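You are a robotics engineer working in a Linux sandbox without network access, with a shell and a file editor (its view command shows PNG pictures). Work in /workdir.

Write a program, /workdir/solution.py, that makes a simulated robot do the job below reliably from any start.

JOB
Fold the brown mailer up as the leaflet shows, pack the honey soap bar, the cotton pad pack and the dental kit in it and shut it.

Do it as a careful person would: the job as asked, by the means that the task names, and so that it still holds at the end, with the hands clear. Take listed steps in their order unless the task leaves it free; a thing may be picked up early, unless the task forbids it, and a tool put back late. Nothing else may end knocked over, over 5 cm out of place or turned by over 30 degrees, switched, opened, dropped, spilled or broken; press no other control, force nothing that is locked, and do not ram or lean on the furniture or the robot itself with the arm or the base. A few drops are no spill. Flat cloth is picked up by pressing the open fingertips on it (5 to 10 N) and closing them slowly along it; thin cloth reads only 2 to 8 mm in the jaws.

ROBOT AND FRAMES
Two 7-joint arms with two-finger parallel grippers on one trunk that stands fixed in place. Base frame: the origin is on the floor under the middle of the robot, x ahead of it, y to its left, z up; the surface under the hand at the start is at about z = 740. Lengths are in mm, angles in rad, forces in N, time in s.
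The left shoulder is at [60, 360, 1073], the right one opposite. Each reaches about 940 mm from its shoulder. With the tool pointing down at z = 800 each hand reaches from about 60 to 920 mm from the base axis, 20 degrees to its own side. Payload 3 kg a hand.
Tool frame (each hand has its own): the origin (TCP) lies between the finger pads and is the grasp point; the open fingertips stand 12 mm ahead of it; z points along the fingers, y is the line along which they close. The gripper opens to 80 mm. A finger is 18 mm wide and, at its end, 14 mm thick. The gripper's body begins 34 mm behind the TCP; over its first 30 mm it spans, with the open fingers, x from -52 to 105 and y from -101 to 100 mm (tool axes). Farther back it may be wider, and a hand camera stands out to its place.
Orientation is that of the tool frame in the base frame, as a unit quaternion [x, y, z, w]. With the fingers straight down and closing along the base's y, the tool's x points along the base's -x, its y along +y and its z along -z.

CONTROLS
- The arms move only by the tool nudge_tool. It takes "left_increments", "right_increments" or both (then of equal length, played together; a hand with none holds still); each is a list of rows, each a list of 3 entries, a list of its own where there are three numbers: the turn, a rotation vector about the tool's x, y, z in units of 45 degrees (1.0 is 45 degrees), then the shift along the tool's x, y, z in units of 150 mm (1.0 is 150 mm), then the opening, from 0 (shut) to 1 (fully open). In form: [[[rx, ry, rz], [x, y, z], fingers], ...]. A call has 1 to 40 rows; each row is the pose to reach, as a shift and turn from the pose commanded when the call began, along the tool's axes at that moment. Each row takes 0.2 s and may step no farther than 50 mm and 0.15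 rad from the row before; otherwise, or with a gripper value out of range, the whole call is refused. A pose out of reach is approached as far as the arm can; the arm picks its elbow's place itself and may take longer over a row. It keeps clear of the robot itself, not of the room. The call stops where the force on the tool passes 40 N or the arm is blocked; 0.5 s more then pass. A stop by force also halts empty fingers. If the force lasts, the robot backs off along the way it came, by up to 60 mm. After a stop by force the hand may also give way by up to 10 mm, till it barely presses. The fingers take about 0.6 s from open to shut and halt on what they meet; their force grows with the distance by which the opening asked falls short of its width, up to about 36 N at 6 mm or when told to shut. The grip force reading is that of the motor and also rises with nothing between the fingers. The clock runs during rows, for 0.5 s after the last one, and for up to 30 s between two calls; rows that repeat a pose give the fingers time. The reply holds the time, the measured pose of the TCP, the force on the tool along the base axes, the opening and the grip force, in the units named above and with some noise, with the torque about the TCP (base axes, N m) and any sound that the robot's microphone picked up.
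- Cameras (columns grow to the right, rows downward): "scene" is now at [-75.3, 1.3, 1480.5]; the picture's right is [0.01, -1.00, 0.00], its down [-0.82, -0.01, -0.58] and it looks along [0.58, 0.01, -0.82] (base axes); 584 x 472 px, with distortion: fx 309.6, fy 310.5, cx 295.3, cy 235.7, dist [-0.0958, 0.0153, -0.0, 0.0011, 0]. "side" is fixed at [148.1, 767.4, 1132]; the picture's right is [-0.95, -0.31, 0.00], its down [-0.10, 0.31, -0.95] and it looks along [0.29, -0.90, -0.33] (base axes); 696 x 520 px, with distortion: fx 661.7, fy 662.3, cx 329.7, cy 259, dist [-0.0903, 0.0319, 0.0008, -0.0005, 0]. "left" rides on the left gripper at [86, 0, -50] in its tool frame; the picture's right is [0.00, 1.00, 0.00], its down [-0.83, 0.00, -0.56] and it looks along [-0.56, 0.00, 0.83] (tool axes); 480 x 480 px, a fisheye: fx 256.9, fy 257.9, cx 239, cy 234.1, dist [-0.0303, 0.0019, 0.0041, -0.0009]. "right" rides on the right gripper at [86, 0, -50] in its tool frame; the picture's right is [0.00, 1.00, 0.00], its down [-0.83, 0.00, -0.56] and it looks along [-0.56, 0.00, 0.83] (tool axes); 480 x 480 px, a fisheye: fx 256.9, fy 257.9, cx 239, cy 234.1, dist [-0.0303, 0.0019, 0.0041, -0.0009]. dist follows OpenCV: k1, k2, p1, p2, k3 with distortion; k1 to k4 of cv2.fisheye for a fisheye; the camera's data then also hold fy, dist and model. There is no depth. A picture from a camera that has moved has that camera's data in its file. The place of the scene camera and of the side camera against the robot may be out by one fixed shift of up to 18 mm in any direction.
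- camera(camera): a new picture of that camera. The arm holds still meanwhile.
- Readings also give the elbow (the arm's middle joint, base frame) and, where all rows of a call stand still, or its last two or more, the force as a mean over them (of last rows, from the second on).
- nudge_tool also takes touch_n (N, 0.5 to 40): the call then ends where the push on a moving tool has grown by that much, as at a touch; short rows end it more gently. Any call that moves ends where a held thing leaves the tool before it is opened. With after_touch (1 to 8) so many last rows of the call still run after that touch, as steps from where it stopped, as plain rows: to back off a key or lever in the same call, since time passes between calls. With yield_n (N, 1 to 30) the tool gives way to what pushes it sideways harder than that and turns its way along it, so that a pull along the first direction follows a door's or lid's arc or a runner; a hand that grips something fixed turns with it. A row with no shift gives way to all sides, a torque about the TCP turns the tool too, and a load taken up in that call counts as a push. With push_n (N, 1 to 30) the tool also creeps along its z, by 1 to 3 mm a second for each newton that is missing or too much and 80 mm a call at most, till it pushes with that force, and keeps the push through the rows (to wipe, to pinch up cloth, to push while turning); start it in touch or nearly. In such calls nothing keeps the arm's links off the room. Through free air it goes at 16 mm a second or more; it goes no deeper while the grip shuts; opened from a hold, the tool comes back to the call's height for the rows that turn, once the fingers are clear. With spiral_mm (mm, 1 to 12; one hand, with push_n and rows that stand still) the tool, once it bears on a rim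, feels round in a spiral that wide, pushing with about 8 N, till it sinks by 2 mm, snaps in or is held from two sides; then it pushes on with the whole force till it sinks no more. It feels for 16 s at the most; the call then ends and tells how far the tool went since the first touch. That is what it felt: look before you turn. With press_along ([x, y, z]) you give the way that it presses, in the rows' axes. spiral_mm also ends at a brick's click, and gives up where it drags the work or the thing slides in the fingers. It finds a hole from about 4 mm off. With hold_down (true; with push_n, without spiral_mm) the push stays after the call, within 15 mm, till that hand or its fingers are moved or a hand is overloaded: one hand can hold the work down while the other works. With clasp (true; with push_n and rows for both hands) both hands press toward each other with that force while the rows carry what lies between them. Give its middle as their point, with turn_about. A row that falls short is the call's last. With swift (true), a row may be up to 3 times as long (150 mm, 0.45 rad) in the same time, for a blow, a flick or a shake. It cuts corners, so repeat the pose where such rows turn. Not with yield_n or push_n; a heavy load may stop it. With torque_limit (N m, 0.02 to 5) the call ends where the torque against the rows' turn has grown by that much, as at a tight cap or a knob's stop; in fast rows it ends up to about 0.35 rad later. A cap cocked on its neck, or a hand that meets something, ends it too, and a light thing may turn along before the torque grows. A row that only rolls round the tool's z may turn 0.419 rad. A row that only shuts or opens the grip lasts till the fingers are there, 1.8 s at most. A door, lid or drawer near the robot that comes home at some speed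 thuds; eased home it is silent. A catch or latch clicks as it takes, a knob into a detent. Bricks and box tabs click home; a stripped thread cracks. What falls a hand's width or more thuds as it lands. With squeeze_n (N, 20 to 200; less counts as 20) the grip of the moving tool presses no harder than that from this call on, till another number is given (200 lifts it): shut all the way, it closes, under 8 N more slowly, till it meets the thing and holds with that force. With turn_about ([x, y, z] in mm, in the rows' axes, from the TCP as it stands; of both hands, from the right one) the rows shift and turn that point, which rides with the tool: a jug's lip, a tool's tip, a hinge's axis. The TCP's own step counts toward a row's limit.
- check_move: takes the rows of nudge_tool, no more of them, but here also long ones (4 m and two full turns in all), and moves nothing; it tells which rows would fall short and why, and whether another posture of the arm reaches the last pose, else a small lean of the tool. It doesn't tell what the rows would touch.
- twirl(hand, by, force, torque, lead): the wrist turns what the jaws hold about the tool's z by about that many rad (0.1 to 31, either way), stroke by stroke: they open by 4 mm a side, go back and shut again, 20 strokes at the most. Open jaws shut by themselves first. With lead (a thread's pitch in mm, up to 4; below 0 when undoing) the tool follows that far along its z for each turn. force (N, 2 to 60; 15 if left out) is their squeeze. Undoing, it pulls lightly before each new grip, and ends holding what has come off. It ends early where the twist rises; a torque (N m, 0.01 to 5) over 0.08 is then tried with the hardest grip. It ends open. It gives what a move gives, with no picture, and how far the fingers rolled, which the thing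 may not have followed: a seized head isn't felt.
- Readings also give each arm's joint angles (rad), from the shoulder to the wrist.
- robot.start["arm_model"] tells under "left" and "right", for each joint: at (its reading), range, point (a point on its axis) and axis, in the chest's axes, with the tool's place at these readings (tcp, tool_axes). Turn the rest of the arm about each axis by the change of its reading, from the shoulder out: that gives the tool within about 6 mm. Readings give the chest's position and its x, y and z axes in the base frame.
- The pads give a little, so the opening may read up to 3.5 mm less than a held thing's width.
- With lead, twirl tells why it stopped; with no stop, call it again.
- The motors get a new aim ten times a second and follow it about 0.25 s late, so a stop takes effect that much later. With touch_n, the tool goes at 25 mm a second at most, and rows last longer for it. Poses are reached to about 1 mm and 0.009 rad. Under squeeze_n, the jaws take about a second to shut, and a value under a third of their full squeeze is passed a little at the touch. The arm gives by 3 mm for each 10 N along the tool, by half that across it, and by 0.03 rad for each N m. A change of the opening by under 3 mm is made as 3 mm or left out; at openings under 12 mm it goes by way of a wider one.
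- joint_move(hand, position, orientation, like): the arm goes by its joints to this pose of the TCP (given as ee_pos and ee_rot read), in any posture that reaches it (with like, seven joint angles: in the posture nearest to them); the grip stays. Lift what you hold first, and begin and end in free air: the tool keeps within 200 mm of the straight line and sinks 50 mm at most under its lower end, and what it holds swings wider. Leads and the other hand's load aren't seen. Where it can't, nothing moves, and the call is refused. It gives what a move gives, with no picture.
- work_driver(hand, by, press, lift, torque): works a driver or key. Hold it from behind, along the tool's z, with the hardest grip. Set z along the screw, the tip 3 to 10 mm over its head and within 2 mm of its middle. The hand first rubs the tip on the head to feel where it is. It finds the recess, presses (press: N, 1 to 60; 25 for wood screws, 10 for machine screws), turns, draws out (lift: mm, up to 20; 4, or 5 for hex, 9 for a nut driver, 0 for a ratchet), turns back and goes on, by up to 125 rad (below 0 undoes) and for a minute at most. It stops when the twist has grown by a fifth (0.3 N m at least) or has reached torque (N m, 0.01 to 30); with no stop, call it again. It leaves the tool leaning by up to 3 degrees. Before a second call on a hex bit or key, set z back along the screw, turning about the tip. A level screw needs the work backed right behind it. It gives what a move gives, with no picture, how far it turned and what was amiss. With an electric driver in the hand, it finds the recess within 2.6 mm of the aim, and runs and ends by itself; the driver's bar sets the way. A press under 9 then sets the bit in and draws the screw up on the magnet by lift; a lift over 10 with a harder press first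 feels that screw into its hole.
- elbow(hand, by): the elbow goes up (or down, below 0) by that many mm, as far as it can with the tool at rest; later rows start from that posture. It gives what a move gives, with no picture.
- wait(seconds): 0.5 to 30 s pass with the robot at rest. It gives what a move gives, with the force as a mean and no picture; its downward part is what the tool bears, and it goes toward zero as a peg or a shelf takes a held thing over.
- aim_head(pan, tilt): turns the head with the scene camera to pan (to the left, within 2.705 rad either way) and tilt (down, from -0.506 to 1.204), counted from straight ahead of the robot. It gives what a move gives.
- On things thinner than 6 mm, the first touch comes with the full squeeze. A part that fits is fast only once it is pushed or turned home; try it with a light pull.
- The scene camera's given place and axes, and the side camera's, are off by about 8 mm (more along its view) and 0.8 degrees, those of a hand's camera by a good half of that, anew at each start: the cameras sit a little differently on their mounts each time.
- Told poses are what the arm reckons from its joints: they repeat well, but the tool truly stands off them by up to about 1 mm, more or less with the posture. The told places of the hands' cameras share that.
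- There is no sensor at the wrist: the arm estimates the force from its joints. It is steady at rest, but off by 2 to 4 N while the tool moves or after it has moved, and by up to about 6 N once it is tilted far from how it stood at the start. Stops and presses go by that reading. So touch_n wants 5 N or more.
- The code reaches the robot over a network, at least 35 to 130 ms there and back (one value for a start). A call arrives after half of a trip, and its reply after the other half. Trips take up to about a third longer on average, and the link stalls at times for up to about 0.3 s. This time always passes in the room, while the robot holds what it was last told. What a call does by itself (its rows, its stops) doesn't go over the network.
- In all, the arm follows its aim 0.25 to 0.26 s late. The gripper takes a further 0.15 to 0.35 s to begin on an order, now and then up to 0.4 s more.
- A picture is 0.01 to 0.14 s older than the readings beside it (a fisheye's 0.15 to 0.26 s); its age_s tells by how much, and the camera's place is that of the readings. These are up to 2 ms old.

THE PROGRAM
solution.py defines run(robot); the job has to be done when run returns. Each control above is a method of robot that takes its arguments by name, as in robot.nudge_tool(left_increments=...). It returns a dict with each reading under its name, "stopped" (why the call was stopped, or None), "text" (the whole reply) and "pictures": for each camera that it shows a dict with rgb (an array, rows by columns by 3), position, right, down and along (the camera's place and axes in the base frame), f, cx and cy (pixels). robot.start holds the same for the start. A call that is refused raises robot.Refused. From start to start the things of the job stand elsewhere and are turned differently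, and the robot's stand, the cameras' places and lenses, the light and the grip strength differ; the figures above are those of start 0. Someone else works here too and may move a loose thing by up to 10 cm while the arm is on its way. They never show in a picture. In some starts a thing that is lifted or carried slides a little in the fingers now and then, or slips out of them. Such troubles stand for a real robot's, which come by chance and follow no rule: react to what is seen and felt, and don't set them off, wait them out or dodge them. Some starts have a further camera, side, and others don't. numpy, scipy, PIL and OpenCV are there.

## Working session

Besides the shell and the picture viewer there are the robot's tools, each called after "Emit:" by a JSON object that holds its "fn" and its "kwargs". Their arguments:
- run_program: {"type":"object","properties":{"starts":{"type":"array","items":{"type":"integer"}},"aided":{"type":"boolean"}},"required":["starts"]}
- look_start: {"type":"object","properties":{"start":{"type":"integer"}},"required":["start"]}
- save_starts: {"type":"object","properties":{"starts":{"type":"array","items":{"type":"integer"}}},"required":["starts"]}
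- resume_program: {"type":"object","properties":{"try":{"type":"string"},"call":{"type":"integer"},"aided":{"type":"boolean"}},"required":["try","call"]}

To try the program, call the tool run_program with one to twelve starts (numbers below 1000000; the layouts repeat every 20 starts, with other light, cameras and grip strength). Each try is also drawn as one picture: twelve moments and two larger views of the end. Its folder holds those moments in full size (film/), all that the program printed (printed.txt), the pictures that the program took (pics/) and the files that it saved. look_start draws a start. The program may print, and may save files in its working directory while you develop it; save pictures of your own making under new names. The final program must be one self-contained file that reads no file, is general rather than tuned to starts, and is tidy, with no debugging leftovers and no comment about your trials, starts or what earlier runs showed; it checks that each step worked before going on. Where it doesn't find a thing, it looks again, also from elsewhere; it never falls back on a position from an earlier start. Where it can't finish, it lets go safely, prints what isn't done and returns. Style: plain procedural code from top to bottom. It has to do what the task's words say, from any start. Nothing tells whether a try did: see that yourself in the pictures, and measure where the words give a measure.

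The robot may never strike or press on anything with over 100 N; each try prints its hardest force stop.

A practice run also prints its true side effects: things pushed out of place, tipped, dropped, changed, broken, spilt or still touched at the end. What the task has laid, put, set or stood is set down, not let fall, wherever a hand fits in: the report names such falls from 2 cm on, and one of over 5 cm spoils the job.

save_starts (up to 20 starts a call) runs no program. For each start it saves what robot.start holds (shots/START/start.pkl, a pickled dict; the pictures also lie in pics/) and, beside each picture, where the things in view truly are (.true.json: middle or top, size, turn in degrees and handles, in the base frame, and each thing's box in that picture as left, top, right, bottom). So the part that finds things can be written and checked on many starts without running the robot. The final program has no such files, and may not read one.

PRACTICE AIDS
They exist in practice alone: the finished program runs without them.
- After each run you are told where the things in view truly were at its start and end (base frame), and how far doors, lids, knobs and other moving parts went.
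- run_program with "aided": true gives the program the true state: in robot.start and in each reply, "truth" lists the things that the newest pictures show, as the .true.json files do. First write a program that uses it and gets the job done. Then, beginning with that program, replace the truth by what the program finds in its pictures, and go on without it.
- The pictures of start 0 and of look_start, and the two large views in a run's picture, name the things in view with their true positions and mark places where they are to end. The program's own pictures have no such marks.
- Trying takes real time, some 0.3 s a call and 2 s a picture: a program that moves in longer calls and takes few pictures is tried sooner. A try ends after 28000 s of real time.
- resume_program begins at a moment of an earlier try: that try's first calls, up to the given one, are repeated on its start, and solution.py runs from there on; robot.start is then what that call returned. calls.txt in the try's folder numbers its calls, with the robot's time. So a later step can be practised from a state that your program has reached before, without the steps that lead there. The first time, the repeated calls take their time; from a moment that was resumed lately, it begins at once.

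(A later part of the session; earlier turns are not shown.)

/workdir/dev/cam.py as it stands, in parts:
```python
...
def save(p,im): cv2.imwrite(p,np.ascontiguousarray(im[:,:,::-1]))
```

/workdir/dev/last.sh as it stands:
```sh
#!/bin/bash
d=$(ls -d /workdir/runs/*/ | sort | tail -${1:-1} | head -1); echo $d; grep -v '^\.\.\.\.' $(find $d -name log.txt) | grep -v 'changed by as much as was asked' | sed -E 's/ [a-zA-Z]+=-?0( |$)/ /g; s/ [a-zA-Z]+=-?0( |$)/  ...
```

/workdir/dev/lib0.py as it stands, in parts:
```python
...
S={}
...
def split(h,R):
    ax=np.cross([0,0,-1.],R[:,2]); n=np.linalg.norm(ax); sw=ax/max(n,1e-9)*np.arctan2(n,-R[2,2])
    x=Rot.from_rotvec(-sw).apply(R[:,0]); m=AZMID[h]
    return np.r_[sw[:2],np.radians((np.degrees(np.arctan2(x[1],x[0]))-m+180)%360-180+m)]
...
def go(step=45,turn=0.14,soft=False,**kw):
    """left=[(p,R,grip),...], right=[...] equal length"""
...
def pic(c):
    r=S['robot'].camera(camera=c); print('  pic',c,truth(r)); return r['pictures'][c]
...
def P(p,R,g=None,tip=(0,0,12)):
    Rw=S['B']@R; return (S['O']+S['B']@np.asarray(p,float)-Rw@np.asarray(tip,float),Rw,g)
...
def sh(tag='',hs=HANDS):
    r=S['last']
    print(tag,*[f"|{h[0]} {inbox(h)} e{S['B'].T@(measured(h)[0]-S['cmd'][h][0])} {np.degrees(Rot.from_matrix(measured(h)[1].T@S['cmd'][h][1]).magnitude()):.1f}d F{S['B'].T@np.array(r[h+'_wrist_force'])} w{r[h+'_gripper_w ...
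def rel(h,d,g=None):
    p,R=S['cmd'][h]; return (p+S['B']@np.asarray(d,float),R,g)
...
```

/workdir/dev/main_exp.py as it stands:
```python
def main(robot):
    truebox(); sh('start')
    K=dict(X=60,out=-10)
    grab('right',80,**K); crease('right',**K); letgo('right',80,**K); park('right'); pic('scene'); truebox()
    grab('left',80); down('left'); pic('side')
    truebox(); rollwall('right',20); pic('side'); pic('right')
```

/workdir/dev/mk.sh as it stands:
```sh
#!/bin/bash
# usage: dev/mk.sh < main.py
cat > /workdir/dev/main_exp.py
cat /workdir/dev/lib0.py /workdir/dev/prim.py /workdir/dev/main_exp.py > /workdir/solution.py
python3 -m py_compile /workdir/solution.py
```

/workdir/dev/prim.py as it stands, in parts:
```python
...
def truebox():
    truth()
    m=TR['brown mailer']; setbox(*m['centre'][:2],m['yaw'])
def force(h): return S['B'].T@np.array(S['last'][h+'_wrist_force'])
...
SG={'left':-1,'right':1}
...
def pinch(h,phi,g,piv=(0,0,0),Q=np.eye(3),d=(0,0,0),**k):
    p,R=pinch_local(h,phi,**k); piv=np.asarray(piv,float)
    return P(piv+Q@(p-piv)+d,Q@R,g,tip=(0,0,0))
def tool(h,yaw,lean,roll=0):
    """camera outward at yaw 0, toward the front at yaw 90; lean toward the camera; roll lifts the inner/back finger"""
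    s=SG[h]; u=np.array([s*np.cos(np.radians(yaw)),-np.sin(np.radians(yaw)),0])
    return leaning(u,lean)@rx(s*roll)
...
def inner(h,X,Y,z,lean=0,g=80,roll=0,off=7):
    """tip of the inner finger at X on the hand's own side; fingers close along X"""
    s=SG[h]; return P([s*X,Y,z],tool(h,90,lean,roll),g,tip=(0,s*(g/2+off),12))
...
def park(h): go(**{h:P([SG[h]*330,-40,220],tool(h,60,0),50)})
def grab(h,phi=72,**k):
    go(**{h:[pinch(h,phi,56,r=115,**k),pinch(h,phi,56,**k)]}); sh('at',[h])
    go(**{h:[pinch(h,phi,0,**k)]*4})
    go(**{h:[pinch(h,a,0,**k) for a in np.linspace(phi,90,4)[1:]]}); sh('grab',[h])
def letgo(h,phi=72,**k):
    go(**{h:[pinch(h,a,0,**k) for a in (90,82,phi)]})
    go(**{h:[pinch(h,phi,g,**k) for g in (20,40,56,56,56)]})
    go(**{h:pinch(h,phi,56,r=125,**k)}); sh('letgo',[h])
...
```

```bash
cd /workdir; dev/last.sh | cut -c1-220 | tail -60
```

```text
/workdir/runs/045_start18/
start |l [-332.5 -40.3 220.6] e[0. 0. 0.] 0.0d F[2.1 2.7 -2.1] w50 q[0.2 0.1 0.8 0. ] |r [328.2 -38.3 218.2] e[0. 0. 0.] 0.0d F[0.9 0. 0.7] w50 q[-0.5 -0.1 0.8 -0.8] lfe=96 rfe=95 rw=1 M[507, -165, 741] y-85 t0
at |r [62.1 -63.1 34.5] e[0. 0.3 -0.7] 0.1d F[0.8 -2.1 1.9] w56 q[-0.3 -1. 0.1 -0.4] F=69 B=72 lfe=96 rfe=95 lbe=84 rbe=84 rw=1 M[507, -165, 741] y-85 t0
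grab |r [62.5 -57.2 35.2] e[0.4 0.2 -0.5] 0.2d F[-0.9 -2.7 1.9] w3 q[0. -0.6 0.3 -0.8] F=90 B=71 lfe=96 rfe=95 lbe=84 rbe=84 rw=1 M[508, -167, 742] y-85 t0
roll |r [110.6 -56.9 51.5] e[0.8 0.5 3.5] 0.5d F[-0. -1.6 12. ] w3 q[1. 0.3 0.5 -2.3] F=89 B=71 lfe=96 rfe=94 lbe=84 rbe=84 ro=59 rw=1 M[512, -214, 826] y-84 t59
down |r [62.4 -57.7 36. ] e[0.4 -0.2 0.3] 0.5d F[-0.5 -1. 0.9] w3 q[-0. -0.5 0.3 -0.9] F=90 B=72 lfe=96 rfe=94 lbe=84 rbe=84 ro=30 rw=1 M[508, -167, 742] y-85 t0
letgo |r [62.5 -77.4 113.3] e[0.4 -0.3 0.3] 0.1d F[-1.1 0.2 -1.6] w56 q[-0.2 -0.7 0.3 -0.7] F=69 B=72 lfe=96 rfe=94 lbe=84 rbe=84 ro=30 rw=1 M[508, -167, 741] y-85 t0
 pic scene lfe=96 rfe=94 ro=30 rw=1 M[508, -167, 741] y-85 t0
at |l [-66.3 -65.4 35.4] e[-0.3 -1.8 -0.3] 0.4d F[1.3 1. -1.6] w56 q[0.1 -0.2 -0.1 -0.5] F=69 B=72 lfe=96 rfe=94 lbe=84 rbe=84 M[508, -167, 741] y-85 t0
grab |l [-65.9 -58.4 36.3] e[0. -0.9 0.1] 0.3d F[2. 1.1 -0.6] w3 q[0.4 -0.2 0.1 -0.6] F=90 B=71 lfe=96 rfe=94 lbe=84 rbe=84 M[507, -166, 742] y-85 t0
 pic side F=90 B=71 lfe=96 rfe=94 lbe=84 rbe=84 M[507, -166, 742] y-85 t0
up30 |r [253.7 0. 49.1] e[0.3 -0. 0.6] 0.2d F[2.8 -2.3 0.4] w44 q[-0.4 0.4 0.4 -0.5] F=90 B=71 lfe=96 lbe=84 rbe=84 ro=31 rt=1 M[507, -166, 741] y-85 t0
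up50 |r [224.2 -0.7 84.8] e[0.8 -0.7 0.7] 0.1d F[2.3 -0.3 0.9] w44 q[-0.5 0.3 0.4 -0.4] F=90 B=71 lfe=96 rfe=94 lbe=84 rbe=84 ro=46 rt=4 ri=4 M[507, -166, 742] y-85 t0
up70 |r [183.3 0.1 108.4] e[0.2 0. 1. ] 0.2d F[3.8 -1.1 0.9] w44 q[-0.5 0.2 0.5 -0.2] F=90 lfe=96 rfe=94 lbe=84 rbe=84 ro=61 rt=9 ri=8 rw=1 M[508, -166, 741] y-85 t0
up88 |r [141.7 -0.2 115.7] e[-0.3 -0.3 0.3] 0.2d F[2.5 -0.3 0.4] w44 q[-0.5 0.1 0.5 -0.1] F=90 lfe=96 rfe=94 lbe=84 rbe=86 ro=81 rt=8 ri=7 rw=1 M[508, -166, 742] y-85 t0
82,108 |r [117.3 0. 108.2] e[0.2 -0. 0.2] 0.3d F[3.2 -0.4 -0.2] w44 q[-0.4 0.2 0.5 -0. ] F=90 lfe=96 rfe=94 lbe=84 rbe=91 ro=90 rt=13 ri=11 rw=1 M[508, -165, 742] y-85 t0
66,98 |r [101.7 0.1 98.1] e[0.7 0. 0.1] 0.2d F[4.8 -1.3 0.1] w43 q[-0.4 0.2 0.4 -0. ] F=90 lfe=96 rfe=94 lbe=84 rbe=94 ro=90 rt=36 ri=13 rw=1 M[508, -165, 742] y-85 t0
54,84 |r [89.4 -0.4 84.8] e[0.4 -0.4 0.8] 0.2d F[4.1 -1.4 2.1] w44 q[-0.4 0.2 0.4 -0. ] F=90 lfe=96 rfe=94 lbe=84 rbe=99 ro=90 rt=58 ri=13 rw=1 M[508, -165, 741] y-85 t0
 pic side F=90 lfe=96 rfe=94 lbe=84 rbe=99 ro=90 rt=58 ri=13 rw=1 M[508, -165, 742] y-85 t0
50,70 |r [85.8 -0.2 71.5] e[0.8 -0.2 1.5] 0.1d F[2. -1.9 3.9] w44 q[-0.4 0.3 0.4 -0.1] F=90 B=71 lfe=96 rfe=94 lbe=84 rbe=100 ro=90 rt=61 ri=28 rw=1 M[508, -165, 741] y-85 t0
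50,55 |r [84.4 0.9 57.2] e[-0.6 0.8 2.2] 0.3d F[1.3 -1.5 4.8] w44 q[-0.4 0.3 0.4 -0.1] F=90 B=71 lfe=96 rfe=96 lbe=84 rbe=96 ro=90 rt=46 ri=71 rw=1 M[508, -165, 741] y-85 t0
50,40 |r [83.3 1.7 44.1] e[-1.6 1.6 4.1] 0.4d F[-0.4 -0.5 8.4] w44 q[-0.3 0.4 0.3 -0.1] F=90 B=71 lfe=96 rfe=96 lbe=84 rbe=94 ro=90 rt=38 ri=94 rw=1 M[508, -165, 741] y-85 t0
50,26 |r [80.7 2.2 33.9] e[-4.1 2.1 7.9] 0.9d F[-5.8 -2.7 17.9] w46 q[-0.3 0.4 0.3 -0.2] F=90 B=71 lfe=96 rfe=95 lbe=84 rbe=89 ro=89 rt=34 ri=103 M[508, -165, 741] y-85 t0
 pic side F=90 B=71 lfe=96 rfe=95 lbe=84 rbe=89 ro=89 rt=34 ri=104 M[508, -165, 741] y-85 t0
close |r [85.8 1. 32.3] e[-9. 0.9 6.3] 1.1d F[-18.3 -3.1 14.4] w37 q[-0.3 0.4 0.3 -0.2] F=89 B=71 lfe=96 rfe=95 lbe=84 rbe=89 ro=90 rt=31 ri=111 M[508, -170, 741] y-85 t0
shut |r [86. 1.1 32.3] e[-8.9 1. 6.3] 1.0d F[-18.3 -3.2 14.5] w37 q[-0.3 0.4 0.3 -0.2] F=89 B=72 lfe=96 rfe=95 lbe=84 rbe=89 ro=90 rt=31 ri=111 rw=1 M[508, -170, 741] y-85 t0
es: [0.578, 0.4, -0.279, 2.47, 0.415, 0.298, -0.168]
right_elbow: [236.1, -272.0, 1333.0]
right joints allow a turn about the tool's z of: [2.793, -4.538]
chest position: [-0.5, 0.3, 1073.0]
chest axes: [[1.0, 0.0, 0.0004], [0.0, 1.0, -0.0003], [-0.0004, 0.0003, 1.0]]
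head pan, tilt: [-0.045, 0.866]
SHORT right [0.1 11.8 7.9] 0.03679958782475724 [0.553, 0.391, -0.255, 2.468, 0.438, 0.307, -0.19]
Traceback (most recent call last):
 File "solution.py", line 95, in run
 try: main(robot)
 ~~~~^^^^^^^
 File "solution.py", line 254, in main
 truebox(); rollwall('right',20); pic('side'); pic('right')
 ~~~~~~~~^^^^^^^^^^^^
 File "solution.py", line 247, in rollwall
 go(**{h:[P([s*95,Y,26],tool(h,90,0),40)]*4}); sh('open',H)
 ~~^^^^^^^^^^^^^^^^^^^^^^^^^^^^^^^^^^^^^^^^^^
 File "solution.py", line 67, in go
 if short and not soft and 'push_n' not in kw: raise Stop('short')
 ^^^^^^^^^^^^^^^^^^^
<run_path>.Stop: short

end |l [-62. -57.1 35.8] e[2.8 -0.6 5.6] 0.8d F[6. 1. 9.2] w3 q[0.4 -0.2 0.1 -0.6] |r [82.8 1.2 33.9] e[0. 0. 0.] 0.0d F[-4.6 -0.5 1.7] w41 q[-0.3 0.4 0.3 -0.2] F=89 B=72 lfe=96 rfe=95 lbe=84 rbe=89 ro=89 rt=32 ri=106 rw
```

```bash
cd /workdir; python3 - <<'E'
from PIL import Image
import glob
f=sorted(glob.glob('/workdir/runs/045_start18/pics/*side.png'))
print(f)
o=Image.new('RGB',(1400,600))
for i,x in enumerate(f[-2:]): o.paste(Image.open(x).crop((200,200,480,440)).resize((700,600),Image.LANCZOS),(700*i,0))
o.save('/workdir/pics/m.png')
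E
tail -36 runs/045_start18/calls.txt | tr '\n' ';'
```

```text
['/workdir/runs/045_start18/pics/122_side.png', '/workdir/runs/045_start18/pics/132_side.png', '/workdir/runs/045_start18/pics/137_side.png']
74 264.6 s nudge_tool;75 268.0 s nudge_tool;76 268.0 s camera;77 271.6 s nudge_tool;78 273.6 s nudge_tool;79 275.0 s nudge_tool;80 279.5 s nudge_tool;81 285.1 s wait;82 288.7 s nudge_tool;83 290.0 s nudge_tool;84 292.0 s nudge_tool;85 293.6 s nudge_tool;86 296.8 s nudge_tool;87 296.8 s camera;88 300.6 s nudge_tool;89 302.8 s nudge_tool;90 304.0 s nudge_tool;91 305.1 s nudge_tool;92 305.2 s camera;93 308.0 s nudge_tool;94 309.1 s nudge_tool;95 310.9 s nudge_tool;96 312.7 s nudge_tool;97 314.5 s nudge_tool;98 316.0 s nudge_tool;99 317.4 s nudge_tool;100 318.8 s nudge_tool;101 318.8 s camera;102 320.0 s nudge_tool;103 321.2 s nudge_tool;104 322.4 s nudge_tool;105 323.5 s nudge_tool;106 323.6 s camera;107 325.4 s nudge_tool;108 326.7 s nudge_tool;109 329.5 s nudge_tool;
```

View /workdir/pics/m.png

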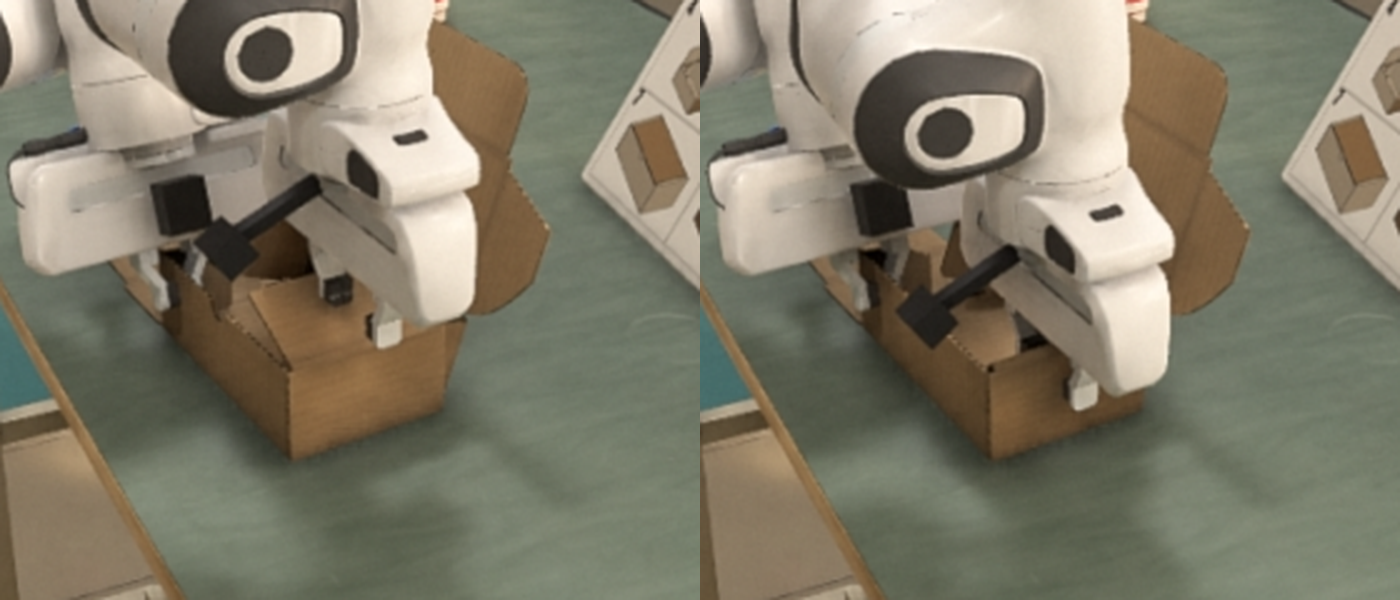

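```bash
cd /workdir
cat >> dev/prim.py <<'E'
def vhold(h,B0=72,X=98):
    s=SG[h]
    def at(b,dz=0,g=40):
        c,n=np.cos(np.radians(b)),np.sin(np.radians(b))
        return P([s*X,57.5+56.2*c-37.5*n-20,1.5+56.2*n+37.5*c+dz],tool(h,90,0),g,tip=(0,0,-34))
    p,R,g=at(B0)
    go(**{h:[P([s*200,0,130],tool(h,90,0),40),P([s*X,10,85],tool(h,90,0),40),at(B0,6)]}); sh('above',[h])
    for b0,b1 in ((B0,80),(80,86),(86,90)):
        go(**{h:[at(b,-1) for b in np.linspace(b0,b1,4)]},step=3); sh(f'v{b1}',[h])
    for dz in (-3,-5,-7):
        go(**{h:[at(90,dz)]*2},step=1.5); sh(f'dz{dz}',[h])
        if force(h)[2]>9: break
    go(**{h:[at(90,dz,0)]*5}); sh('pinched',[h])
def rollwall2(h,a0=30,Y=-8):
    H=[h]; s=SG[h]
    def back(X,z,g=80,roll=15): return inner(h,X,Y,z,g=g,off=13,roll=roll)
    def arc(a,dx=0,low=20): return back(98.3+134*np.cos(np.radians(a))+dx,1.5+134*np.sin(np.radians(a))-low)
    go(**{h:[back(270,150),arc(a0,25,12),arc(a0,3,12)]})
    for a in (50,70,88):
        go(**{h:[arc(b,0,12+(b-a0)*0.25) for b in np.linspace(max(a0,a-20),a,4)[1:]]},step=10); sh(f'up{a}',H)
    for X,z in ((80,102),(66,95),(56,84),(56,70),(56,55),(56,40),(56,30)):
        go(**{h:back(X,z)},step=6); sh(f'{X},{z}',H)
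        if z in (84,30): pic('side')
E
dev/mk.sh <<'E'
def main(robot):
    truebox(); sh('start')
    K=dict(X=70,out=15)
    grab('right',80,**K); go(right=[pinch('right',91,0,d=(0,0,-3),**K)]*3); truebox()
    vhold('left'); pic('side')
    letgo('right',80,**K); sh('held'); truebox()
    rollwall2('right')
E
```

```text
(no output)
```

Emit:
{"fn": "resume_program", "kwargs": {"try": "045_start18", "call": 87, "aided": true}}

```text
start 18: the program ran to its end; ended at 340 s after 25 calls; force stops 0; side effects: welcome box left front ear is still touched; welcome box left back ear is still touched; welcome box right inner is still touched; picture: runs/046_start18/film.png
truly, at the start (base frame, mm): brown mailer middle [505.0, -161.0, 741.0], turned -86.0 degrees; honey soap bar middle [500.0, 195.0, 753.0], turned -99.0 degrees; brown mailer inside top [509.0, -160.0, 743.0], turned -86.0 degrees; cotton pad pack middle [578.0, 167.0, 752.0], turned -106.0 degrees; dental kit middle [648.0, 143.0, 752.0], turned -112.0 degrees; brown mailer right back ear middle [603.0, -274.0, 741.0], turned to 0.0 degrees (shut 90.0, open 0.0); brown mailer right outer wall middle [515.0, -291.0, 741.0], turned to -0.0 degrees (shut 90.0, open 0.0); brown mailer right wall top middle [518.0, -327.0, 741.0], turned to 0.0 degrees (shut 90.0, open 0.0); brown mailer back wall middle [595.0, -154.0, 741.0], turned to -0.0 degrees (shut 90.0, open 0.0); brown mailer right inner wall middle [520.0, -362.0, 741.0], turned to 0.0 degrees (shut 90.0, open 0.0); brown mailer right lid wing middle [692.0, -258.0, 741.0], turned to 0.0 degrees (shut 90.0, open 0.0); brown mailer right front ear middle [426.0, -288.0, 741.0], turned to -0.0 degrees (shut 90.0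, open 0.0); welcome goods tray middle [571.0, 170.0, 744.0], turned -109.0 degrees; brown mailer lid middle [683.0, -147.0, 741.0], turned to -0.0 degrees (shut 90.0, open 0.0); brown mailer front wall middle [415.0, -168.0, 741.0], turned to 0.0 degrees (shut 90.0, open 0.0); brown mailer left back ear middle [584.0, -34.0, 741.0], turned to 0.0 degrees (shut 90.0, open 0.0)
truly, at the end (base frame, mm): brown mailer middle [505.0, -168.0, 741.0], turned -89.0 degrees; honey soap bar middle [500.0, 195.0, 753.0], turned -99.0 degrees; brown mailer inside top [509.0, -168.0, 743.0], turned -89.0 degrees; cotton pad pack middle [578.0, 167.0, 752.0], turned -106.0 degrees; dental kit middle [648.0, 143.0, 752.0], turned -112.0 degrees; brown mailer left front ear middle [472.0, -71.0, 772.0], turned to 83.2 degrees (shut 90.0, open 0.0); brown mailer left outer wall middle [502.0, -37.0, 742.0], turned to 0.8 degrees (shut 90.0, open 0.0); brown mailer right wall top middle [508.0, -263.0, 808.0], turned to 57.6 degrees (shut 90.0, open 0.0); brown mailer left back ear middle [539.0, -69.0, 775.0], turned to 82.3 degrees (shut 90.0, open 0.0); brown mailer right inner wall middle [507.0, -230.0, 821.0], turned to 12.4 degrees (shut 90.0, open 0.0); brown mailer left wall top middle [502.0, -1.0, 742.0], turned to -0.0 degrees (shut 90.0, open 0.0); brown mailer right outer wall middle [508.0, -266.0, 774.0], turned to 90.5 degrees (shut 90.0, open 0.0); brown mailer right lid wing middle [578.0, -277.0, 862.0], turned to 0.7 degrees (shut 90.0, open 0.0); brown mailer right front ear middle [476.0, -262.0, 772.0], turned to 94.4 degrees (shut 90.0, open 0.0); brown mailer right back ear middle [543.0, -262.0, 775.0], turned to 91.1 degrees (shut 90.0, open 0.0); brown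 mailer left inner wall middle [501.0, 34.0, 743.0], turned to -0.0 degrees (shut 90.0, open 0.0)
truly, parts that move: brown mailer right back ear turns from 90 (shut) to 0 (open) degrees: 0 at the start, 0 to 91.4 on the way, 91.1 at the end; brown mailer right outer wall turns from 90 (shut) to 0 (open) degrees: -0 at the start, -0 to 90.5 on the way, 90.5 at the end; brown mailer right wall top turns from 90 (shut) to 0 (open) degrees: 0 at the start, 0 to 57.6 on the way, 57.6 at the end; brown mailer back wall turns from 90 (shut) to 0 (open) degrees: -0 at the start, -0 to 83.4 on the way, 83.4 at the end; brown mailer right inner wall turns from 90 (shut) to 0 (open) degrees: 0 at the start, 0 to 14.2 on the way, 12.4 at the end; brown mailer right lid wing turns from 90 (shut) to 0 (open) degrees: 0 at the start, 0 to 0.7 on the way, 0.7 at the end; brown mailer right front ear turns from 90 (shut) to 0 (open) degrees: -0 at the start, -0 to 95.2 on the way, 94.4 at the end; brown mailer lid turns from 90 (shut) to 0 (open) degrees: -0 at the start, -0.4 to -0 on the way, -0.4 at the end
```

```bash
cd /workdir; dev/last.sh | cut -c1-260 | tail -60
```

```text
/workdir/runs/046_start18/
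start |l [-334.8 -41.2 220.8] e[0. 0. 0.] 0.0d F[3.2 1.6 -0.7] w50 q[0.2 0.1 0.8 0. ] |r [328. -41.3 220.3] e[0. 0. 0.] 0.0d F[-0.3 0. -0.6] w50 q[-0.6 -0.1 0.8 -0.8] lfe=96 rfe=94 ro=30 rw=1 M[508, -167, 741] y-85 t0
at |r [66.2 -62.5 36. ] e[-0.7 1. 0.6] 0.2d F[0.4 -1.9 0.8] w56 q[-0.6 1.6 0.4 -2.8] F=69 B=72 lfe=96 rfe=94 lbe=84 rbe=84 ro=30 rw=1 M[508, -167, 741] y-85 t0
grab |r [66.3 -56.5 36.6] e[-0.6 1. 0.7] 0.3d F[1.4 -1.2 0.5] w3 q[-0.7 1.2 0.5 -2.4] F=89 B=71 lfe=96 rfe=94 lbe=84 rbe=84 ro=29 rw=1 M[510, -168, 742] y-85 t0
above |l [-98. 18. 25.9] e[0.1 -1.2 -0.6] 0.4d F[1.2 1.6 -0.3] w39 q[0.2 -0.2 0.6 1. ] F=91 B=71 lfe=96 rfe=94 lbe=84 rbe=84 ro=29 M[509, -168, 741] y-85 t0
v80 |l [-97.9 9.2 16.2] e[0.1 -1.2 -0.2] 0.5d F[0.5 1.9 -0.9] w39 q[0.2 -0.2 0.6 1. ] F=91 B=76 lfe=96 rfe=94 lbe=83 rbe=84 ro=29 M[509, -168, 741] y-85 t0
v86 |l [-98.1 3.2 12.9] e[-0.1 -0.8 -0.3] 0.4d F[0.9 2.6 -0.3] w39 q[0.2 -0.2 0.5 1. ] F=91 B=80 lfe=96 rfe=94 lbe=82 rbe=84 ro=29 M[509, -168, 741] y-85 t0
v90 |l [-98.1 -1. 10.7] e[-0.1 -1.1 0. ] 0.4d F[1.2 2.3 -0.2] w39 q[0.2 -0.2 0.5 1. ] F=91 B=82 lfe=96 rfe=94 lbe=83 rbe=84 ro=29 M[509, -168, 741] y-85 t0
dz-3 |l [-97.9 -1.7 9.9] e[0.1 -1.8 1.2] 0.4d F[0.7 0.3 2.3] w39 q[0.2 -0.2 0.5 1. ] F=91 B=82 lfe=96 rfe=94 lbe=83 rbe=84 ro=29 M[509, -168, 741] y-85 t0
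dz-5 |l [-97.6 -1.2 9.6] e[0.4 -1.3 2.9] 0.6d F[0.9 0.4 5.6] w39 q[0.2 -0.2 0.5 1. ] F=91 B=83 lfe=96 rfe=94 lbe=83 rbe=84 ro=29 M[510, -168, 741] y-86 t0
dz-7 |l [-97.2 -1.2 9.7] e[0.7 -1.2 5. ] 0.6d F[0.1 -0.7 9.7] w39 q[0.2 -0.2 0.5 1. ] F=91 B=83 lfe=96 rfe=94 lbe=83 rbe=84 ro=29 M[510, -168, 741] y-86 t0
pinched |l [-96.1 -1. 9.6] e[1.8 -1. 4.9] 0.6d F[2.2 -0.1 8.8] w3 q[0.2 -0.2 0.5 1. ] F=91 B=83 lfe=88 rfe=94 lbe=88 rbe=84 ro=29 M[510, -168, 741] y-86 t0
 pic side F=91 B=83 lfe=88 rfe=94 lbe=88 rbe=84 ro=29 M[510, -168, 741] y-86 t0
letgo |r [66.5 -76.5 113.5] e[-0.5 0.7 0.3] 0.4d F[0.7 -1.8 -0.7] w56 q[-0.7 0.9 0.2 -2.2] F=91 B=83 lfe=86 rfe=94 lbe=85 rbe=84 ro=29 M[506, -170, 742] y-88 t0
held |l [-96.4 -0.9 9.5] e[1.6 -0.9 4.8] 0.5d F[1.1 0.2 9.9] w3 q[0.2 -0.2 0.5 1. ] |r [66.5 -76.5 113.5] e[-0.5 0.7 0.3] 0.4d F[0.7 -1.8 -0.7] w56 q[-0.7 0.9 0.2 -2.2] F=91 B=83 lfe=86 rfe=94 lbe=85 rbe=84 ro=29 M[506, -170, 742] y-88 t0
up50 |r [236.4 -7.1 102.8] e[0.9 0.9 1.9] 0.7d F[4.7 1.1 4.2] w79 q[-0.6 -0.4 0.4 0.3] F=91 B=83 lfe=87 lbe=86 ro=36 rt=14 ri=14 M[505, -168, 741] y-89 t0
up70 |r [195.3 -8.1 119.8] e[0. -0.1 0.7] 0.4d F[3. -1.1 2.4] w80 q[-0.6 -0.4 0.5 0.4] F=91 B=83 lfe=87 lbe=86 rt=25 ri=13 rw=1 M[505, -168, 741] y-89 t0
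up88 |r [153.9 -7.4 123.8] e[-0.2 0.6 1.2] 0.4d F[2. -0.5 2. ] w80 q[-0.5 -0.4 0.6 0.4] F=91 B=83 lfe=87 lbe=86 ro=72 rt=27 ri=13 rw=1 M[505, -168, 741] y-89 t0
80,102 |r [131. -7.6 116.5] e[-0.2 0.4 0.8] 0.4d F[1.9 -0.5 2.1] w80 q[-0.5 -0.4 0.6 0.5] lfe=87 rfe=94 lbe=86 rbe=90 ro=90 rt=22 ri=9 rw=1 M[505, -168, 741] y-89 t0
66,95 |r [117.8 -7. 108.3] e[0.6 1. -0.4] 0.4d F[4.9 -1. 2.1] w79 q[-0.5 -0.4 0.6 0.5] lfe=87 rfe=94 lbe=86 rbe=91 ro=90 rt=38 ri=14 rw=1 M[505, -168, 742] y-89 t0
56,84 |r [110.1 -6.6 101.6] e[3.2 1.4 4. ] 2.1d F[13.4 -1.6 9.4] w79 q[-0.4 -0.3 0.5 0.5] lfe=85 rfe=94 lbe=85 rbe=91 lo=1 ro=90 rt=52 ri=13 rw=1 M[506, -168, 743] y-89 t1
 pic side lfe=85 rfe=94 lbe=85 rbe=91 lo=1 ro=90 rt=52 ri=13 rw=1 M[506, -168, 743] y-89 t1
SHORT right [3.1 -3.1 10.1] 0.08200472621322094 [0.628, 0.194, -0.407, 2.536, -0.243, 0.463, 0.428]
Traceback (most recent call last):
 File "solution.py", line 95, in run
 try: main(robot)
 ~~~~^^^^^^^
 File "solution.py", line 278, in main
 rollwall2('right')
 ~~~~~~~~~^^^^^^^^^
 File "solution.py", line 270, in rollwall2
 go(**{h:back(X,z)},step=6); sh(f'{X},{z}',H)
 ~~^^^^^^^^^^^^^^^^^^^^^^^^
 File "solution.py", line 67, in go
 if short and not soft and 'push_n' not in kw: raise Stop('short')
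 ^^^^^^^^^^^^^^^^^^^
<run_path>.Stop: short

end |l [-103.6 -1.3 9.1] e[-3.7 -0.2 4.4] 0.9d F[-9.2 -0.8 12.4] w3 q[0.2 -0.2 0.5 1. ] |r [109.5 -4.9 93.6] e[0. 0. 0.] 0.0d F[14.1 -2.8 22.6] w80 q[-0.4 -0.2 0.5 0.4] lfe=83 rfe=94 lbe=82 rbe=91 lo=1 ro=90 rt=58 ri=12 rw=1 M[505, -168, 741] y-89 t0
```

```bash
cd /workdir; python3 - <<'E'
s=open('/workdir/dev/prim.py').read()
a=s.index('def vhold'); b=s.index('def rollwall2')
s=s[:a]+'''def vhold(h,B0=72,X=98):
    s=SG[h]
    def at(b,dz=0,g=40):
        c,n=np.cos(np.radians(b)),np.sin(np.radians(b))
        return P([s*X,57.5+54.2*c-40.5*n-17,1.5+54.2*n+40.5*c+dz],tool(h,90,0),g,tip=(0,0,-34))
    b0=B0-4
    go(**{h:[P([s*200,0,130],tool(h,90,0),40),P([s*X,15,85],tool(h,90,0),40),at(b0,6)]}); sh('above',[h])
    go(**{h:[at(b0,-3.5)]*2},step=2); sh('on',[h])
    for b0,b1 in ((b0,80),(80,86),(86,91)):
        go(**{h:[at(b,-3.5) for b in np.linspace(b0,b1,4)]},step=3); sh(f'v{b1}',[h])
    go(**{h:[at(90,-5,0)]*5}); sh('pinched',[h])
'''+s[b:]
s=s.replace("def back(X,z,g=80,roll=15)","def back(X,z,g=80,roll=-15)")
open('/workdir/dev/prim.py','w').write(s)
E
dev/mk.sh <<'E'
def main(robot):
    truebox(); sh('start')
    K=dict(X=70,out=15)
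    grab('right',80,**K); go(right=[pinch('right',91,0,d=(0,0,-3),**K)]*3); truebox()
    vhold('left'); pic('side')
    letgo('right',80,**K); sh('held'); truebox()
    rollwall2('right'); sh('both')
E
```

```text
(no output)
```

Emit:
{"fn": "resume_program", "kwargs": {"try": "045_start18", "call": 87, "aided": true}}

```text
start 18: the program ran to its end; ended at 340 s after 27 calls; force stops 0; side effects: welcome box left front ear is still touched; welcome box left back ear is still touched; welcome box right inner is still touched; picture: runs/047_start18/film.png
truly, at the start (base frame, mm): brown mailer middle [505.0, -161.0, 741.0], turned -86.0 degrees; honey soap bar middle [500.0, 195.0, 753.0], turned -99.0 degrees; brown mailer inside top [509.0, -160.0, 743.0], turned -86.0 degrees; cotton pad pack middle [578.0, 167.0, 752.0], turned -106.0 degrees; dental kit middle [648.0, 143.0, 752.0], turned -112.0 degrees; brown mailer right back ear middle [603.0, -274.0, 741.0], turned to 0.0 degrees (shut 90.0, open 0.0); brown mailer right outer wall middle [515.0, -291.0, 741.0], turned to -0.0 degrees (shut 90.0, open 0.0); brown mailer right wall top middle [518.0, -327.0, 741.0], turned to 0.0 degrees (shut 90.0, open 0.0); brown mailer back wall middle [595.0, -154.0, 741.0], turned to -0.0 degrees (shut 90.0, open 0.0); brown mailer right inner wall middle [520.0, -362.0, 741.0], turned to 0.0 degrees (shut 90.0, open 0.0); brown mailer right lid wing middle [692.0, -258.0, 741.0], turned to 0.0 degrees (shut 90.0, open 0.0); brown mailer right front ear middle [426.0, -288.0, 741.0], turned to -0.0 degrees (shut 90.0, open 0.0); welcome goods tray middle [571.0, 170.0, 744.0], turned -109.0 degrees; brown mailer lid middle [683.0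, -147.0, 741.0], turned to -0.0 degrees (shut 90.0, open 0.0); brown mailer front wall middle [415.0, -168.0, 741.0], turned to 0.0 degrees (shut 90.0, open 0.0); brown mailer left back ear middle [584.0, -34.0, 741.0], turned to 0.0 degrees (shut 90.0, open 0.0)
truly, at the end (base frame, mm): brown mailer middle [509.0, -164.0, 741.0], turned -85.0 degrees; honey soap bar middle [500.0, 195.0, 753.0], turned -99.0 degrees; brown mailer inside top [513.0, -163.0, 743.0], turned -85.0 degrees; cotton pad pack middle [578.0, 167.0, 752.0], turned -106.0 degrees; dental kit middle [648.0, 143.0, 752.0], turned -112.0 degrees; brown mailer right outer wall middle [518.0, -262.0, 774.0], turned to 89.0 degrees (shut 90.0, open 0.0); brown mailer right front ear middle [484.0, -261.0, 774.0], turned to 89.6 degrees (shut 90.0, open 0.0); brown mailer left back ear middle [533.0, -67.0, 773.0], turned to 91.8 degrees (shut 90.0, open 0.0); brown mailer left front ear middle [468.0, -73.0, 774.0], turned to 91.8 degrees (shut 90.0, open 0.0); brown mailer right inner wall middle [516.0, -242.0, 777.0], turned to 56.5 degrees (shut 90.0, open 0.0); brown mailer left outer wall middle [497.0, -33.0, 742.0], turned to 0.5 degrees (shut 90.0, open 0.0); brown mailer right wall top middle [517.0, -259.0, 806.0], turned to 98.2 degrees (shut 90.0, open 0.0); brown mailer right back ear middle [549.0, -256.0, 773.0], turned to 89.4 degrees (shut 90.0, open 0.0); brown mailer left wall top middle [494.0, 3.0, 742.0], turned to -0.0 degrees (shut 90.0, open 0.0); brown mailer left inner wall middle [491.0, 38.0, 742.0], turned to -0.0 degrees (shut 90.0, open 0.0); brown mailer back wall middle [567.0, -158.0, 774.0], turned to 89.2 degrees (shut 90.0, open 0.0)
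truly, parts that move: brown mailer right back ear turns from 90 (shut) to 0 (open) degrees: 0 at the start, 0 to 90.1 on the way, 89.4 at the end; brown mailer right outer wall turns from 90 (shut) to 0 (open) degrees: -0 at the start, -0 to 90.4 on the way, 89 at the end; brown mailer right wall top turns from 90 (shut) to 0 (open) degrees: 0 at the start, 0 to 98.6 on the way, 98.2 at the end; brown mailer back wall turns from 90 (shut) to 0 (open) degrees: -0 at the start, -0 to 90.1 on the way, 89.2 at the end; brown mailer right inner wall turns from 90 (shut) to 0 (open) degrees: 0 at the start, 0 to 56.5 on the way, 56.5 at the end; brown mailer right lid wing turns from 90 (shut) to 0 (open) degrees: 0 at the start, 0 to 0.7 on the way, 0.7 at the end; brown mailer right front ear turns from 90 (shut) to 0 (open) degrees: -0 at the start, -0 to 94.4 on the way, 89.6 at the end; brown mailer lid turns from 90 (shut) to 0 (open) degrees: -0 at the start, -0.4 to -0 on the way, -0.4 at the end
```

```bash
cd /workdir; dev/last.sh | cut -c1-260 | tail -60; tail -3 runs/047*/calls.txt
```

```text
/workdir/runs/047_start18/
start |l [-334.8 -41.2 220.8] e[0. 0. 0.] 0.0d F[3.2 1.6 -0.7] w50 q[0.2 0.1 0.8 0. ] |r [328. -41.3 220.3] e[0. 0. 0.] 0.0d F[-0.3 0. -0.6] w50 q[-0.6 -0.1 0.8 -0.8] lfe=96 rfe=94 ro=30 rw=1 M[508, -167, 741] y-85 t0
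at |r [66.2 -62.5 36. ] e[-0.7 1. 0.6] 0.2d F[0.4 -1.9 0.8] w56 q[-0.6 1.6 0.4 -2.8] F=69 B=72 lfe=96 rfe=94 lbe=84 rbe=84 ro=30 rw=1 M[508, -167, 741] y-85 t0
grab |r [66.3 -56.5 36.6] e[-0.6 1. 0.7] 0.3d F[1.4 -1.2 0.5] w3 q[-0.7 1.2 0.5 -2.4] F=89 B=71 lfe=96 rfe=94 lbe=84 rbe=84 ro=29 rw=1 M[510, -168, 742] y-85 t0
above |l [-97.7 22.1 26.6] e[0.4 -1.2 -0.3] 0.4d F[1. 1.6 -0.5] w39 q[0.2 -0.2 0.6 1. ] F=91 B=71 lfe=96 rfe=94 lbe=84 rbe=84 ro=29 M[509, -168, 741] y-85 t0
on |l [-97.3 22. 20.1] e[0.7 -1.4 2.7] 0.6d F[0.5 0.3 4.5] w39 q[0.2 -0.2 0.6 1. ] F=91 B=71 lfe=96 rfe=94 lbe=85 rbe=84 ro=29 M[509, -168, 741] y-85 t0
v80 |l [-97.1 8.5 14. ] e[1. -1.6 1.6] 0.6d F[0.7 2.2 2.3] w39 q[0.2 -0.2 0.6 1. ] F=91 B=84 lfe=96 rfe=94 lbe=85 rbe=84 ro=29 M[509, -168, 741] y-85 t0
v86 |l [-97.8 2.4 9.7] e[0.2 -1.5 0.8] 0.6d F[1.8 1.2 1.9] w39 q[0.2 -0.2 0.5 1. ] F=91 B=90 lfe=96 rfe=94 lbe=84 rbe=84 ro=29 M[509, -168, 741] y-85 t0
v91 |l [-97.8 -0.4 8.3] e[0.2 0.6 2.8] 0.2d F[1.1 4.6 5.6] w39 q[0.2 -0.2 0.5 1. ] F=91 B=90 lfe=97 rfe=94 lbe=84 rbe=84 ro=26 M[509, -168, 741] y-85 t0
pinched |l [-96.8 -0.4 8.5] e[1.1 -0.5 3.8] 0.5d F[3.1 2.5 6. ] w3 q[0.2 -0.2 0.5 1. ] F=91 B=90 lfe=88 rfe=94 lbe=88 rbe=84 ro=26 M[509, -168, 741] y-85 t0
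 pic side F=91 B=90 lfe=88 rfe=94 lbe=88 rbe=84 ro=26 M[509, -168, 741] y-85 t0
letgo |r [66.6 -76.3 113.3] e[-0.4 0.9 0.1] 0.2d F[0.6 -0.8 0.3] w56 q[-0.7 0.9 0.2 -2.2] F=88 B=89 lfe=88 rfe=94 lbe=88 ro=26 rw=1 M[509, -168, 742] y-85 t0
held |l [-96.3 -0.7 9. ] e[1.6 -0.6 4.3] 0.5d F[3.7 1.9 7.7] w3 q[0.2 -0.2 0.5 1. ] |r [66.6 -76.3 113.3] e[-0.4 0.9 0.1] 0.2d F[0.6 -0.8 0.3] w56 q[-0.7 0.9 0.2 -2.2] F=88 B=89 lfe=88 rfe=94 lbe=88 ro=26 rw=1 M[509, -168, 742] y-85 t0
up50 |r [235.4 -8.1 73.8] e[-0.2 -0.1 0.4] 0.2d F[1. -0.8 -0.9] w80 q[-0.8 0.9 0.7 -0.9] F=88 B=89 lfe=92 lbe=91 ro=45 rt=3 ri=3 M[509, -164, 742] y-85 t0
up70 |r [196. -7.5 93. ] e[0.7 0.5 1.3] 0.2d F[5.1 -1.2 2.2] w80 q[-0.8 0.8 0.7 -0.8] F=88 B=89 lfe=92 lbe=92 ro=59 rt=9 ri=8 rw=1 M[509, -164, 741] y-85 t0
up88 |r [154.2 -7.6 95.2] e[0.1 0.4 0. ] 0.1d F[2.8 -1.2 1.6] w80 q[-0.8 0.8 0.6 -0.7] lfe=92 rfe=94 lbe=91 rbe=89 ro=82 rt=7 ri=6 rw=1 M[509, -164, 742] y-85 t0
80,102 |r [131.4 -7.3 89. ] e[0.2 0.8 0.7] 0.1d F[3.3 -0.7 0.4] w80 q[-0.8 0.9 0.6 -0.7] lfe=92 rfe=94 lbe=92 rbe=90 ro=90 rt=14 ri=12 rw=1 M[509, -164, 742] y-85 t0
66,95 |r [117.8 -7.5 81.7] e[0.6 0.5 0.4] 0.1d F[5. -1.8 1.5] w79 q[-0.8 0.9 0.6 -0.7] lfe=92 rfe=94 lbe=92 rbe=90 ro=90 rt=36 ri=13 rw=1 M[509, -164, 742] y-85 t0
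56,84 |r [107.9 -7. 71.5] e[0.7 1. 1.2] 0.1d F[5. -1.7 2. ] w80 q[-0.7 1. 0.6 -0.7] B=89 lfe=92 rfe=94 lbe=92 rbe=90 ro=90 rt=56 ri=12 rw=1 M[509, -164, 742] y-85 t0
 pic side B=89 lfe=92 rfe=94 lbe=92 rbe=90 ro=90 rt=56 ri=12 rw=1 M[509, -164, 742] y-85 t0
56,70 |r [106.3 -7. 57.6] e[-0.8 0.9 1.3] 0.3d F[0.9 -0.7 3.4] w80 q[-0.7 1. 0.6 -0.8] B=89 lfe=92 rfe=94 lbe=92 rbe=89 ro=88 rt=83 ri=11 rw=1 M[509, -164, 741] y-85 t0
56,55 |r [106.4 -6.7 43.5] e[-0.7 1.3 2.2] 0.4d F[1.1 -1. 5.7] w80 q[-0.6 1.1 0.6 -0.8] lfe=92 rfe=91 lbe=92 rbe=89 ro=89 rt=99 ri=25 rw=1 M[509, -164, 741] y-85 t0
56,40 |r [106.4 -7.8 27.4] e[-0.8 0.2 1.1] 0.3d F[-1.2 -0.9 3.1] w80 q[-0.6 1.1 0.6 -0.9] lfe=92 rfe=90 lbe=92 rbe=89 ro=89 rt=98 ri=48 rw=1 M[509, -164, 741] y-85 t0
56,30 |r [106.8 -7.3 16.8] e[-0.3 0.7 0.5] 0.2d F[-0.7 -0.5 2.4] w80 q[-0.6 1.2 0.6 -0.9] B=89 lfe=92 rfe=90 lbe=92 rbe=89 ro=89 rt=98 ri=56 M[509, -164, 741] y-85 t0
 pic side B=89 lfe=92 rfe=90 lbe=92 rbe=89 ro=89 rt=98 ri=56 M[509, -164, 741] y-85 t0
both |l [-97.5 0.6 8.8] e[0.4 -0.4 4.1] 0.2d F[1.5 1.7 7.3] w3 q[0.2 -0.2 0.5 1. ] |r [106.8 -7.3 16.8] e[-0.3 0.7 0.5] 0.2d F[-0.7 -0.5 2.4] w80 q[-0.6 1.2 0.6 -0.9] B=89 lfe=92 rfe=90 lbe=92 rbe=89 ro=89 rt=98 ri=56 M[509, -164, 741] y-85 t0
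112 338.5 s nudge_tool
113 339.5 s nudge_tool
114 339.6 s camera
```

```bash
cd /workdir
cat >> dev/prim.py <<'E'
def sounds():
    return [l for l in S['last']['text'].split('\n') if 'sound' in l or 'click' in l or 'hear' in l]
def lock(h,Y=-8,release=None):
    H=[h]; s=SG[h]
    def back(X,z,g=80,roll=-15): return inner(h,X,Y,z,g=g,off=13,roll=roll)
    go(**{h:[back(62,28,60),back(68,27,40),back(70,27,28),back(70,27,28)]},step=4); sh('round',H); print(sounds())
    if release: release(); sh('released',H)
    go(**{h:[P([s*93,Y,24],tool(h,90,0),24)]*2},step=4); sh('upright',H); print(sounds())
    go(**{h:[P([s*95,Y,24],tool(h,90,0),14)]*4}); sh('14',H); print(sounds())
    go(**{h:[P([s*95,Y,24],tool(h,90,0),0)]*5}); sh('shut',H); print(sounds(),S['last'][h+'_grip_force'],S['last'][h+'_gripper_width'])
    go(**{h:[P([s*95,Y,24],tool(h,90,0),30)]*5}); sh('open',H); print(sounds())
E
dev/mk.sh <<'E'
def main(robot):
    truebox(); sh('start')
    S['cmd']['left']=rel('left',[0,0,-4])[:2]; S['grip']['left']=0; S['grip']['right']=80
    def release():
        go(left=[rel('left',[0,0,4],g) for g in (15,30,40,40,40)]); go(left=[rel('left',[0,0,15]),rel('left',[-60,0,75]),P([-300,-20,150],tool('left',70,0),50)])
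    lock('right',release=release); pic('side'); pic('right')
    go(right=rel('right',[0,0,90])); park('right'); sh('out'); pic('scene'); pic('side')
E
```

```text
(no output)
```

Emit:
{"fn": "resume_program", "kwargs": {"try": "047_start18", "call": 114, "aided": true}}

```text
start 18: the program ran to its end; ended at 358 s after 13 calls; force stops 0; side effects: none; picture: runs/048_start18/film.png
truly, at the start (base frame, mm): brown mailer middle [505.0, -161.0, 741.0], turned -86.0 degrees; honey soap bar middle [500.0, 195.0, 753.0], turned -99.0 degrees; brown mailer inside top [509.0, -160.0, 743.0], turned -86.0 degrees; cotton pad pack middle [578.0, 167.0, 752.0], turned -106.0 degrees; dental kit middle [648.0, 143.0, 752.0], turned -112.0 degrees; brown mailer right back ear middle [603.0, -274.0, 741.0], turned to 0.0 degrees (shut 90.0, open 0.0); brown mailer right outer wall middle [515.0, -291.0, 741.0], turned to -0.0 degrees (shut 90.0, open 0.0); brown mailer right wall top middle [518.0, -327.0, 741.0], turned to 0.0 degrees (shut 90.0, open 0.0); brown mailer back wall middle [595.0, -154.0, 741.0], turned to -0.0 degrees (shut 90.0, open 0.0); brown mailer right inner wall middle [520.0, -362.0, 741.0], turned to 0.0 degrees (shut 90.0, open 0.0); brown mailer right lid wing middle [692.0, -258.0, 741.0], turned to 0.0 degrees (shut 90.0, open 0.0); brown mailer right front ear middle [426.0, -288.0, 741.0], turned to -0.0 degrees (shut 90.0, open 0.0); welcome goods tray middle [571.0, 170.0, 744.0], turned -109.0 degrees; brown mailer lid middle [683.0, -147.0, 741.0], turned to -0.0 degrees (shut 90.0, open 0.0); brown mailer front wall middle [415.0, -168.0, 741.0], turned to 0.0 degrees (shut 90.0, open 0.0); brown mailer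 left back ear middle [584.0, -34.0, 741.0], turned to 0.0 degrees (shut 90.0, open 0.0)
truly, at the end (base frame, mm): brown mailer middle [510.0, -164.0, 741.0], turned -85.0 degrees; honey soap bar middle [500.0, 195.0, 753.0], turned -99.0 degrees; brown mailer inside top [514.0, -164.0, 743.0], turned -85.0 degrees; cotton pad pack middle [578.0, 167.0, 752.0], turned -106.0 degrees; dental kit middle [648.0, 143.0, 752.0], turned -112.0 degrees; brown mailer left inner wall middle [493.0, 37.0, 742.0], turned to -0.0 degrees (shut 90.0, open 0.0); welcome goods tray middle [571.0, 170.0, 744.0], turned -109.0 degrees; brown mailer left wall top middle [496.0, 2.0, 742.0], turned to -0.0 degrees (shut 90.0, open 0.0); brown mailer left lid wing middle [574.0, -47.0, 862.0], turned to 0.2 degrees (shut 90.0, open 0.0); brown mailer left outer wall middle [499.0, -34.0, 742.0], turned to 0.0 degrees (shut 90.0, open 0.0); brown mailer left front ear middle [465.0, -68.0, 776.0], turned to 79.8 degrees (shut 90.0, open 0.0); brown mailer left back ear middle [538.0, -59.0, 776.0], turned to 73.4 degrees (shut 90.0, open 0.0); brown mailer right lid wing middle [592.0, -269.0, 862.0], turned to 0.7 degrees (shut 90.0, open 0.0); brown mailer right wall top middle [518.0, -259.0, 808.0], turned to 69.4 degrees (shut 90.0, open 0.0); brown mailer right front ear middle [482.0, -262.0, 776.0], turned to 89.5 degrees (shut 90.0, open 0.0); brown mailer right outer wall middle [518.0, -262.0, 774.0], turned to 89.8 degrees (shut 90.0, open 0.0)
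truly, parts that move: brown mailer right back ear turns from 90 (shut) to 0 (open) degrees: 0 at the start, 0 to 90.1 on the way, 89.5 at the end; brown mailer right outer wall turns from 90 (shut) to 0 (open) degrees: -0 at the start, -0 to 90.4 on the way, 89.8 at the end; brown mailer right wall top turns from 90 (shut) to 0 (open) degrees: 0 at the start, 0 to 98.6 on the way, 69.4 at the end; brown mailer back wall turns from 90 (shut) to 0 (open) degrees: -0 at the start, -0 to 90.1 on the way, 82.6 at the end; brown mailer right inner wall turns from 90 (shut) to 0 (open) degrees: 0 at the start, 0 to 109.8 on the way, 109.3 at the end; brown mailer right lid wing turns from 90 (shut) to 0 (open) degrees: 0 at the start, 0 to 0.7 on the way, 0.7 at the end; brown mailer right front ear turns from 90 (shut) to 0 (open) degrees: -0 at the start, -0 to 94.4 on the way, 89.5 at the end; brown mailer lid turns from 90 (shut) to 0 (open) degrees: -0 at the start, -0.4 to -0 on the way, -0.4 at the end
```

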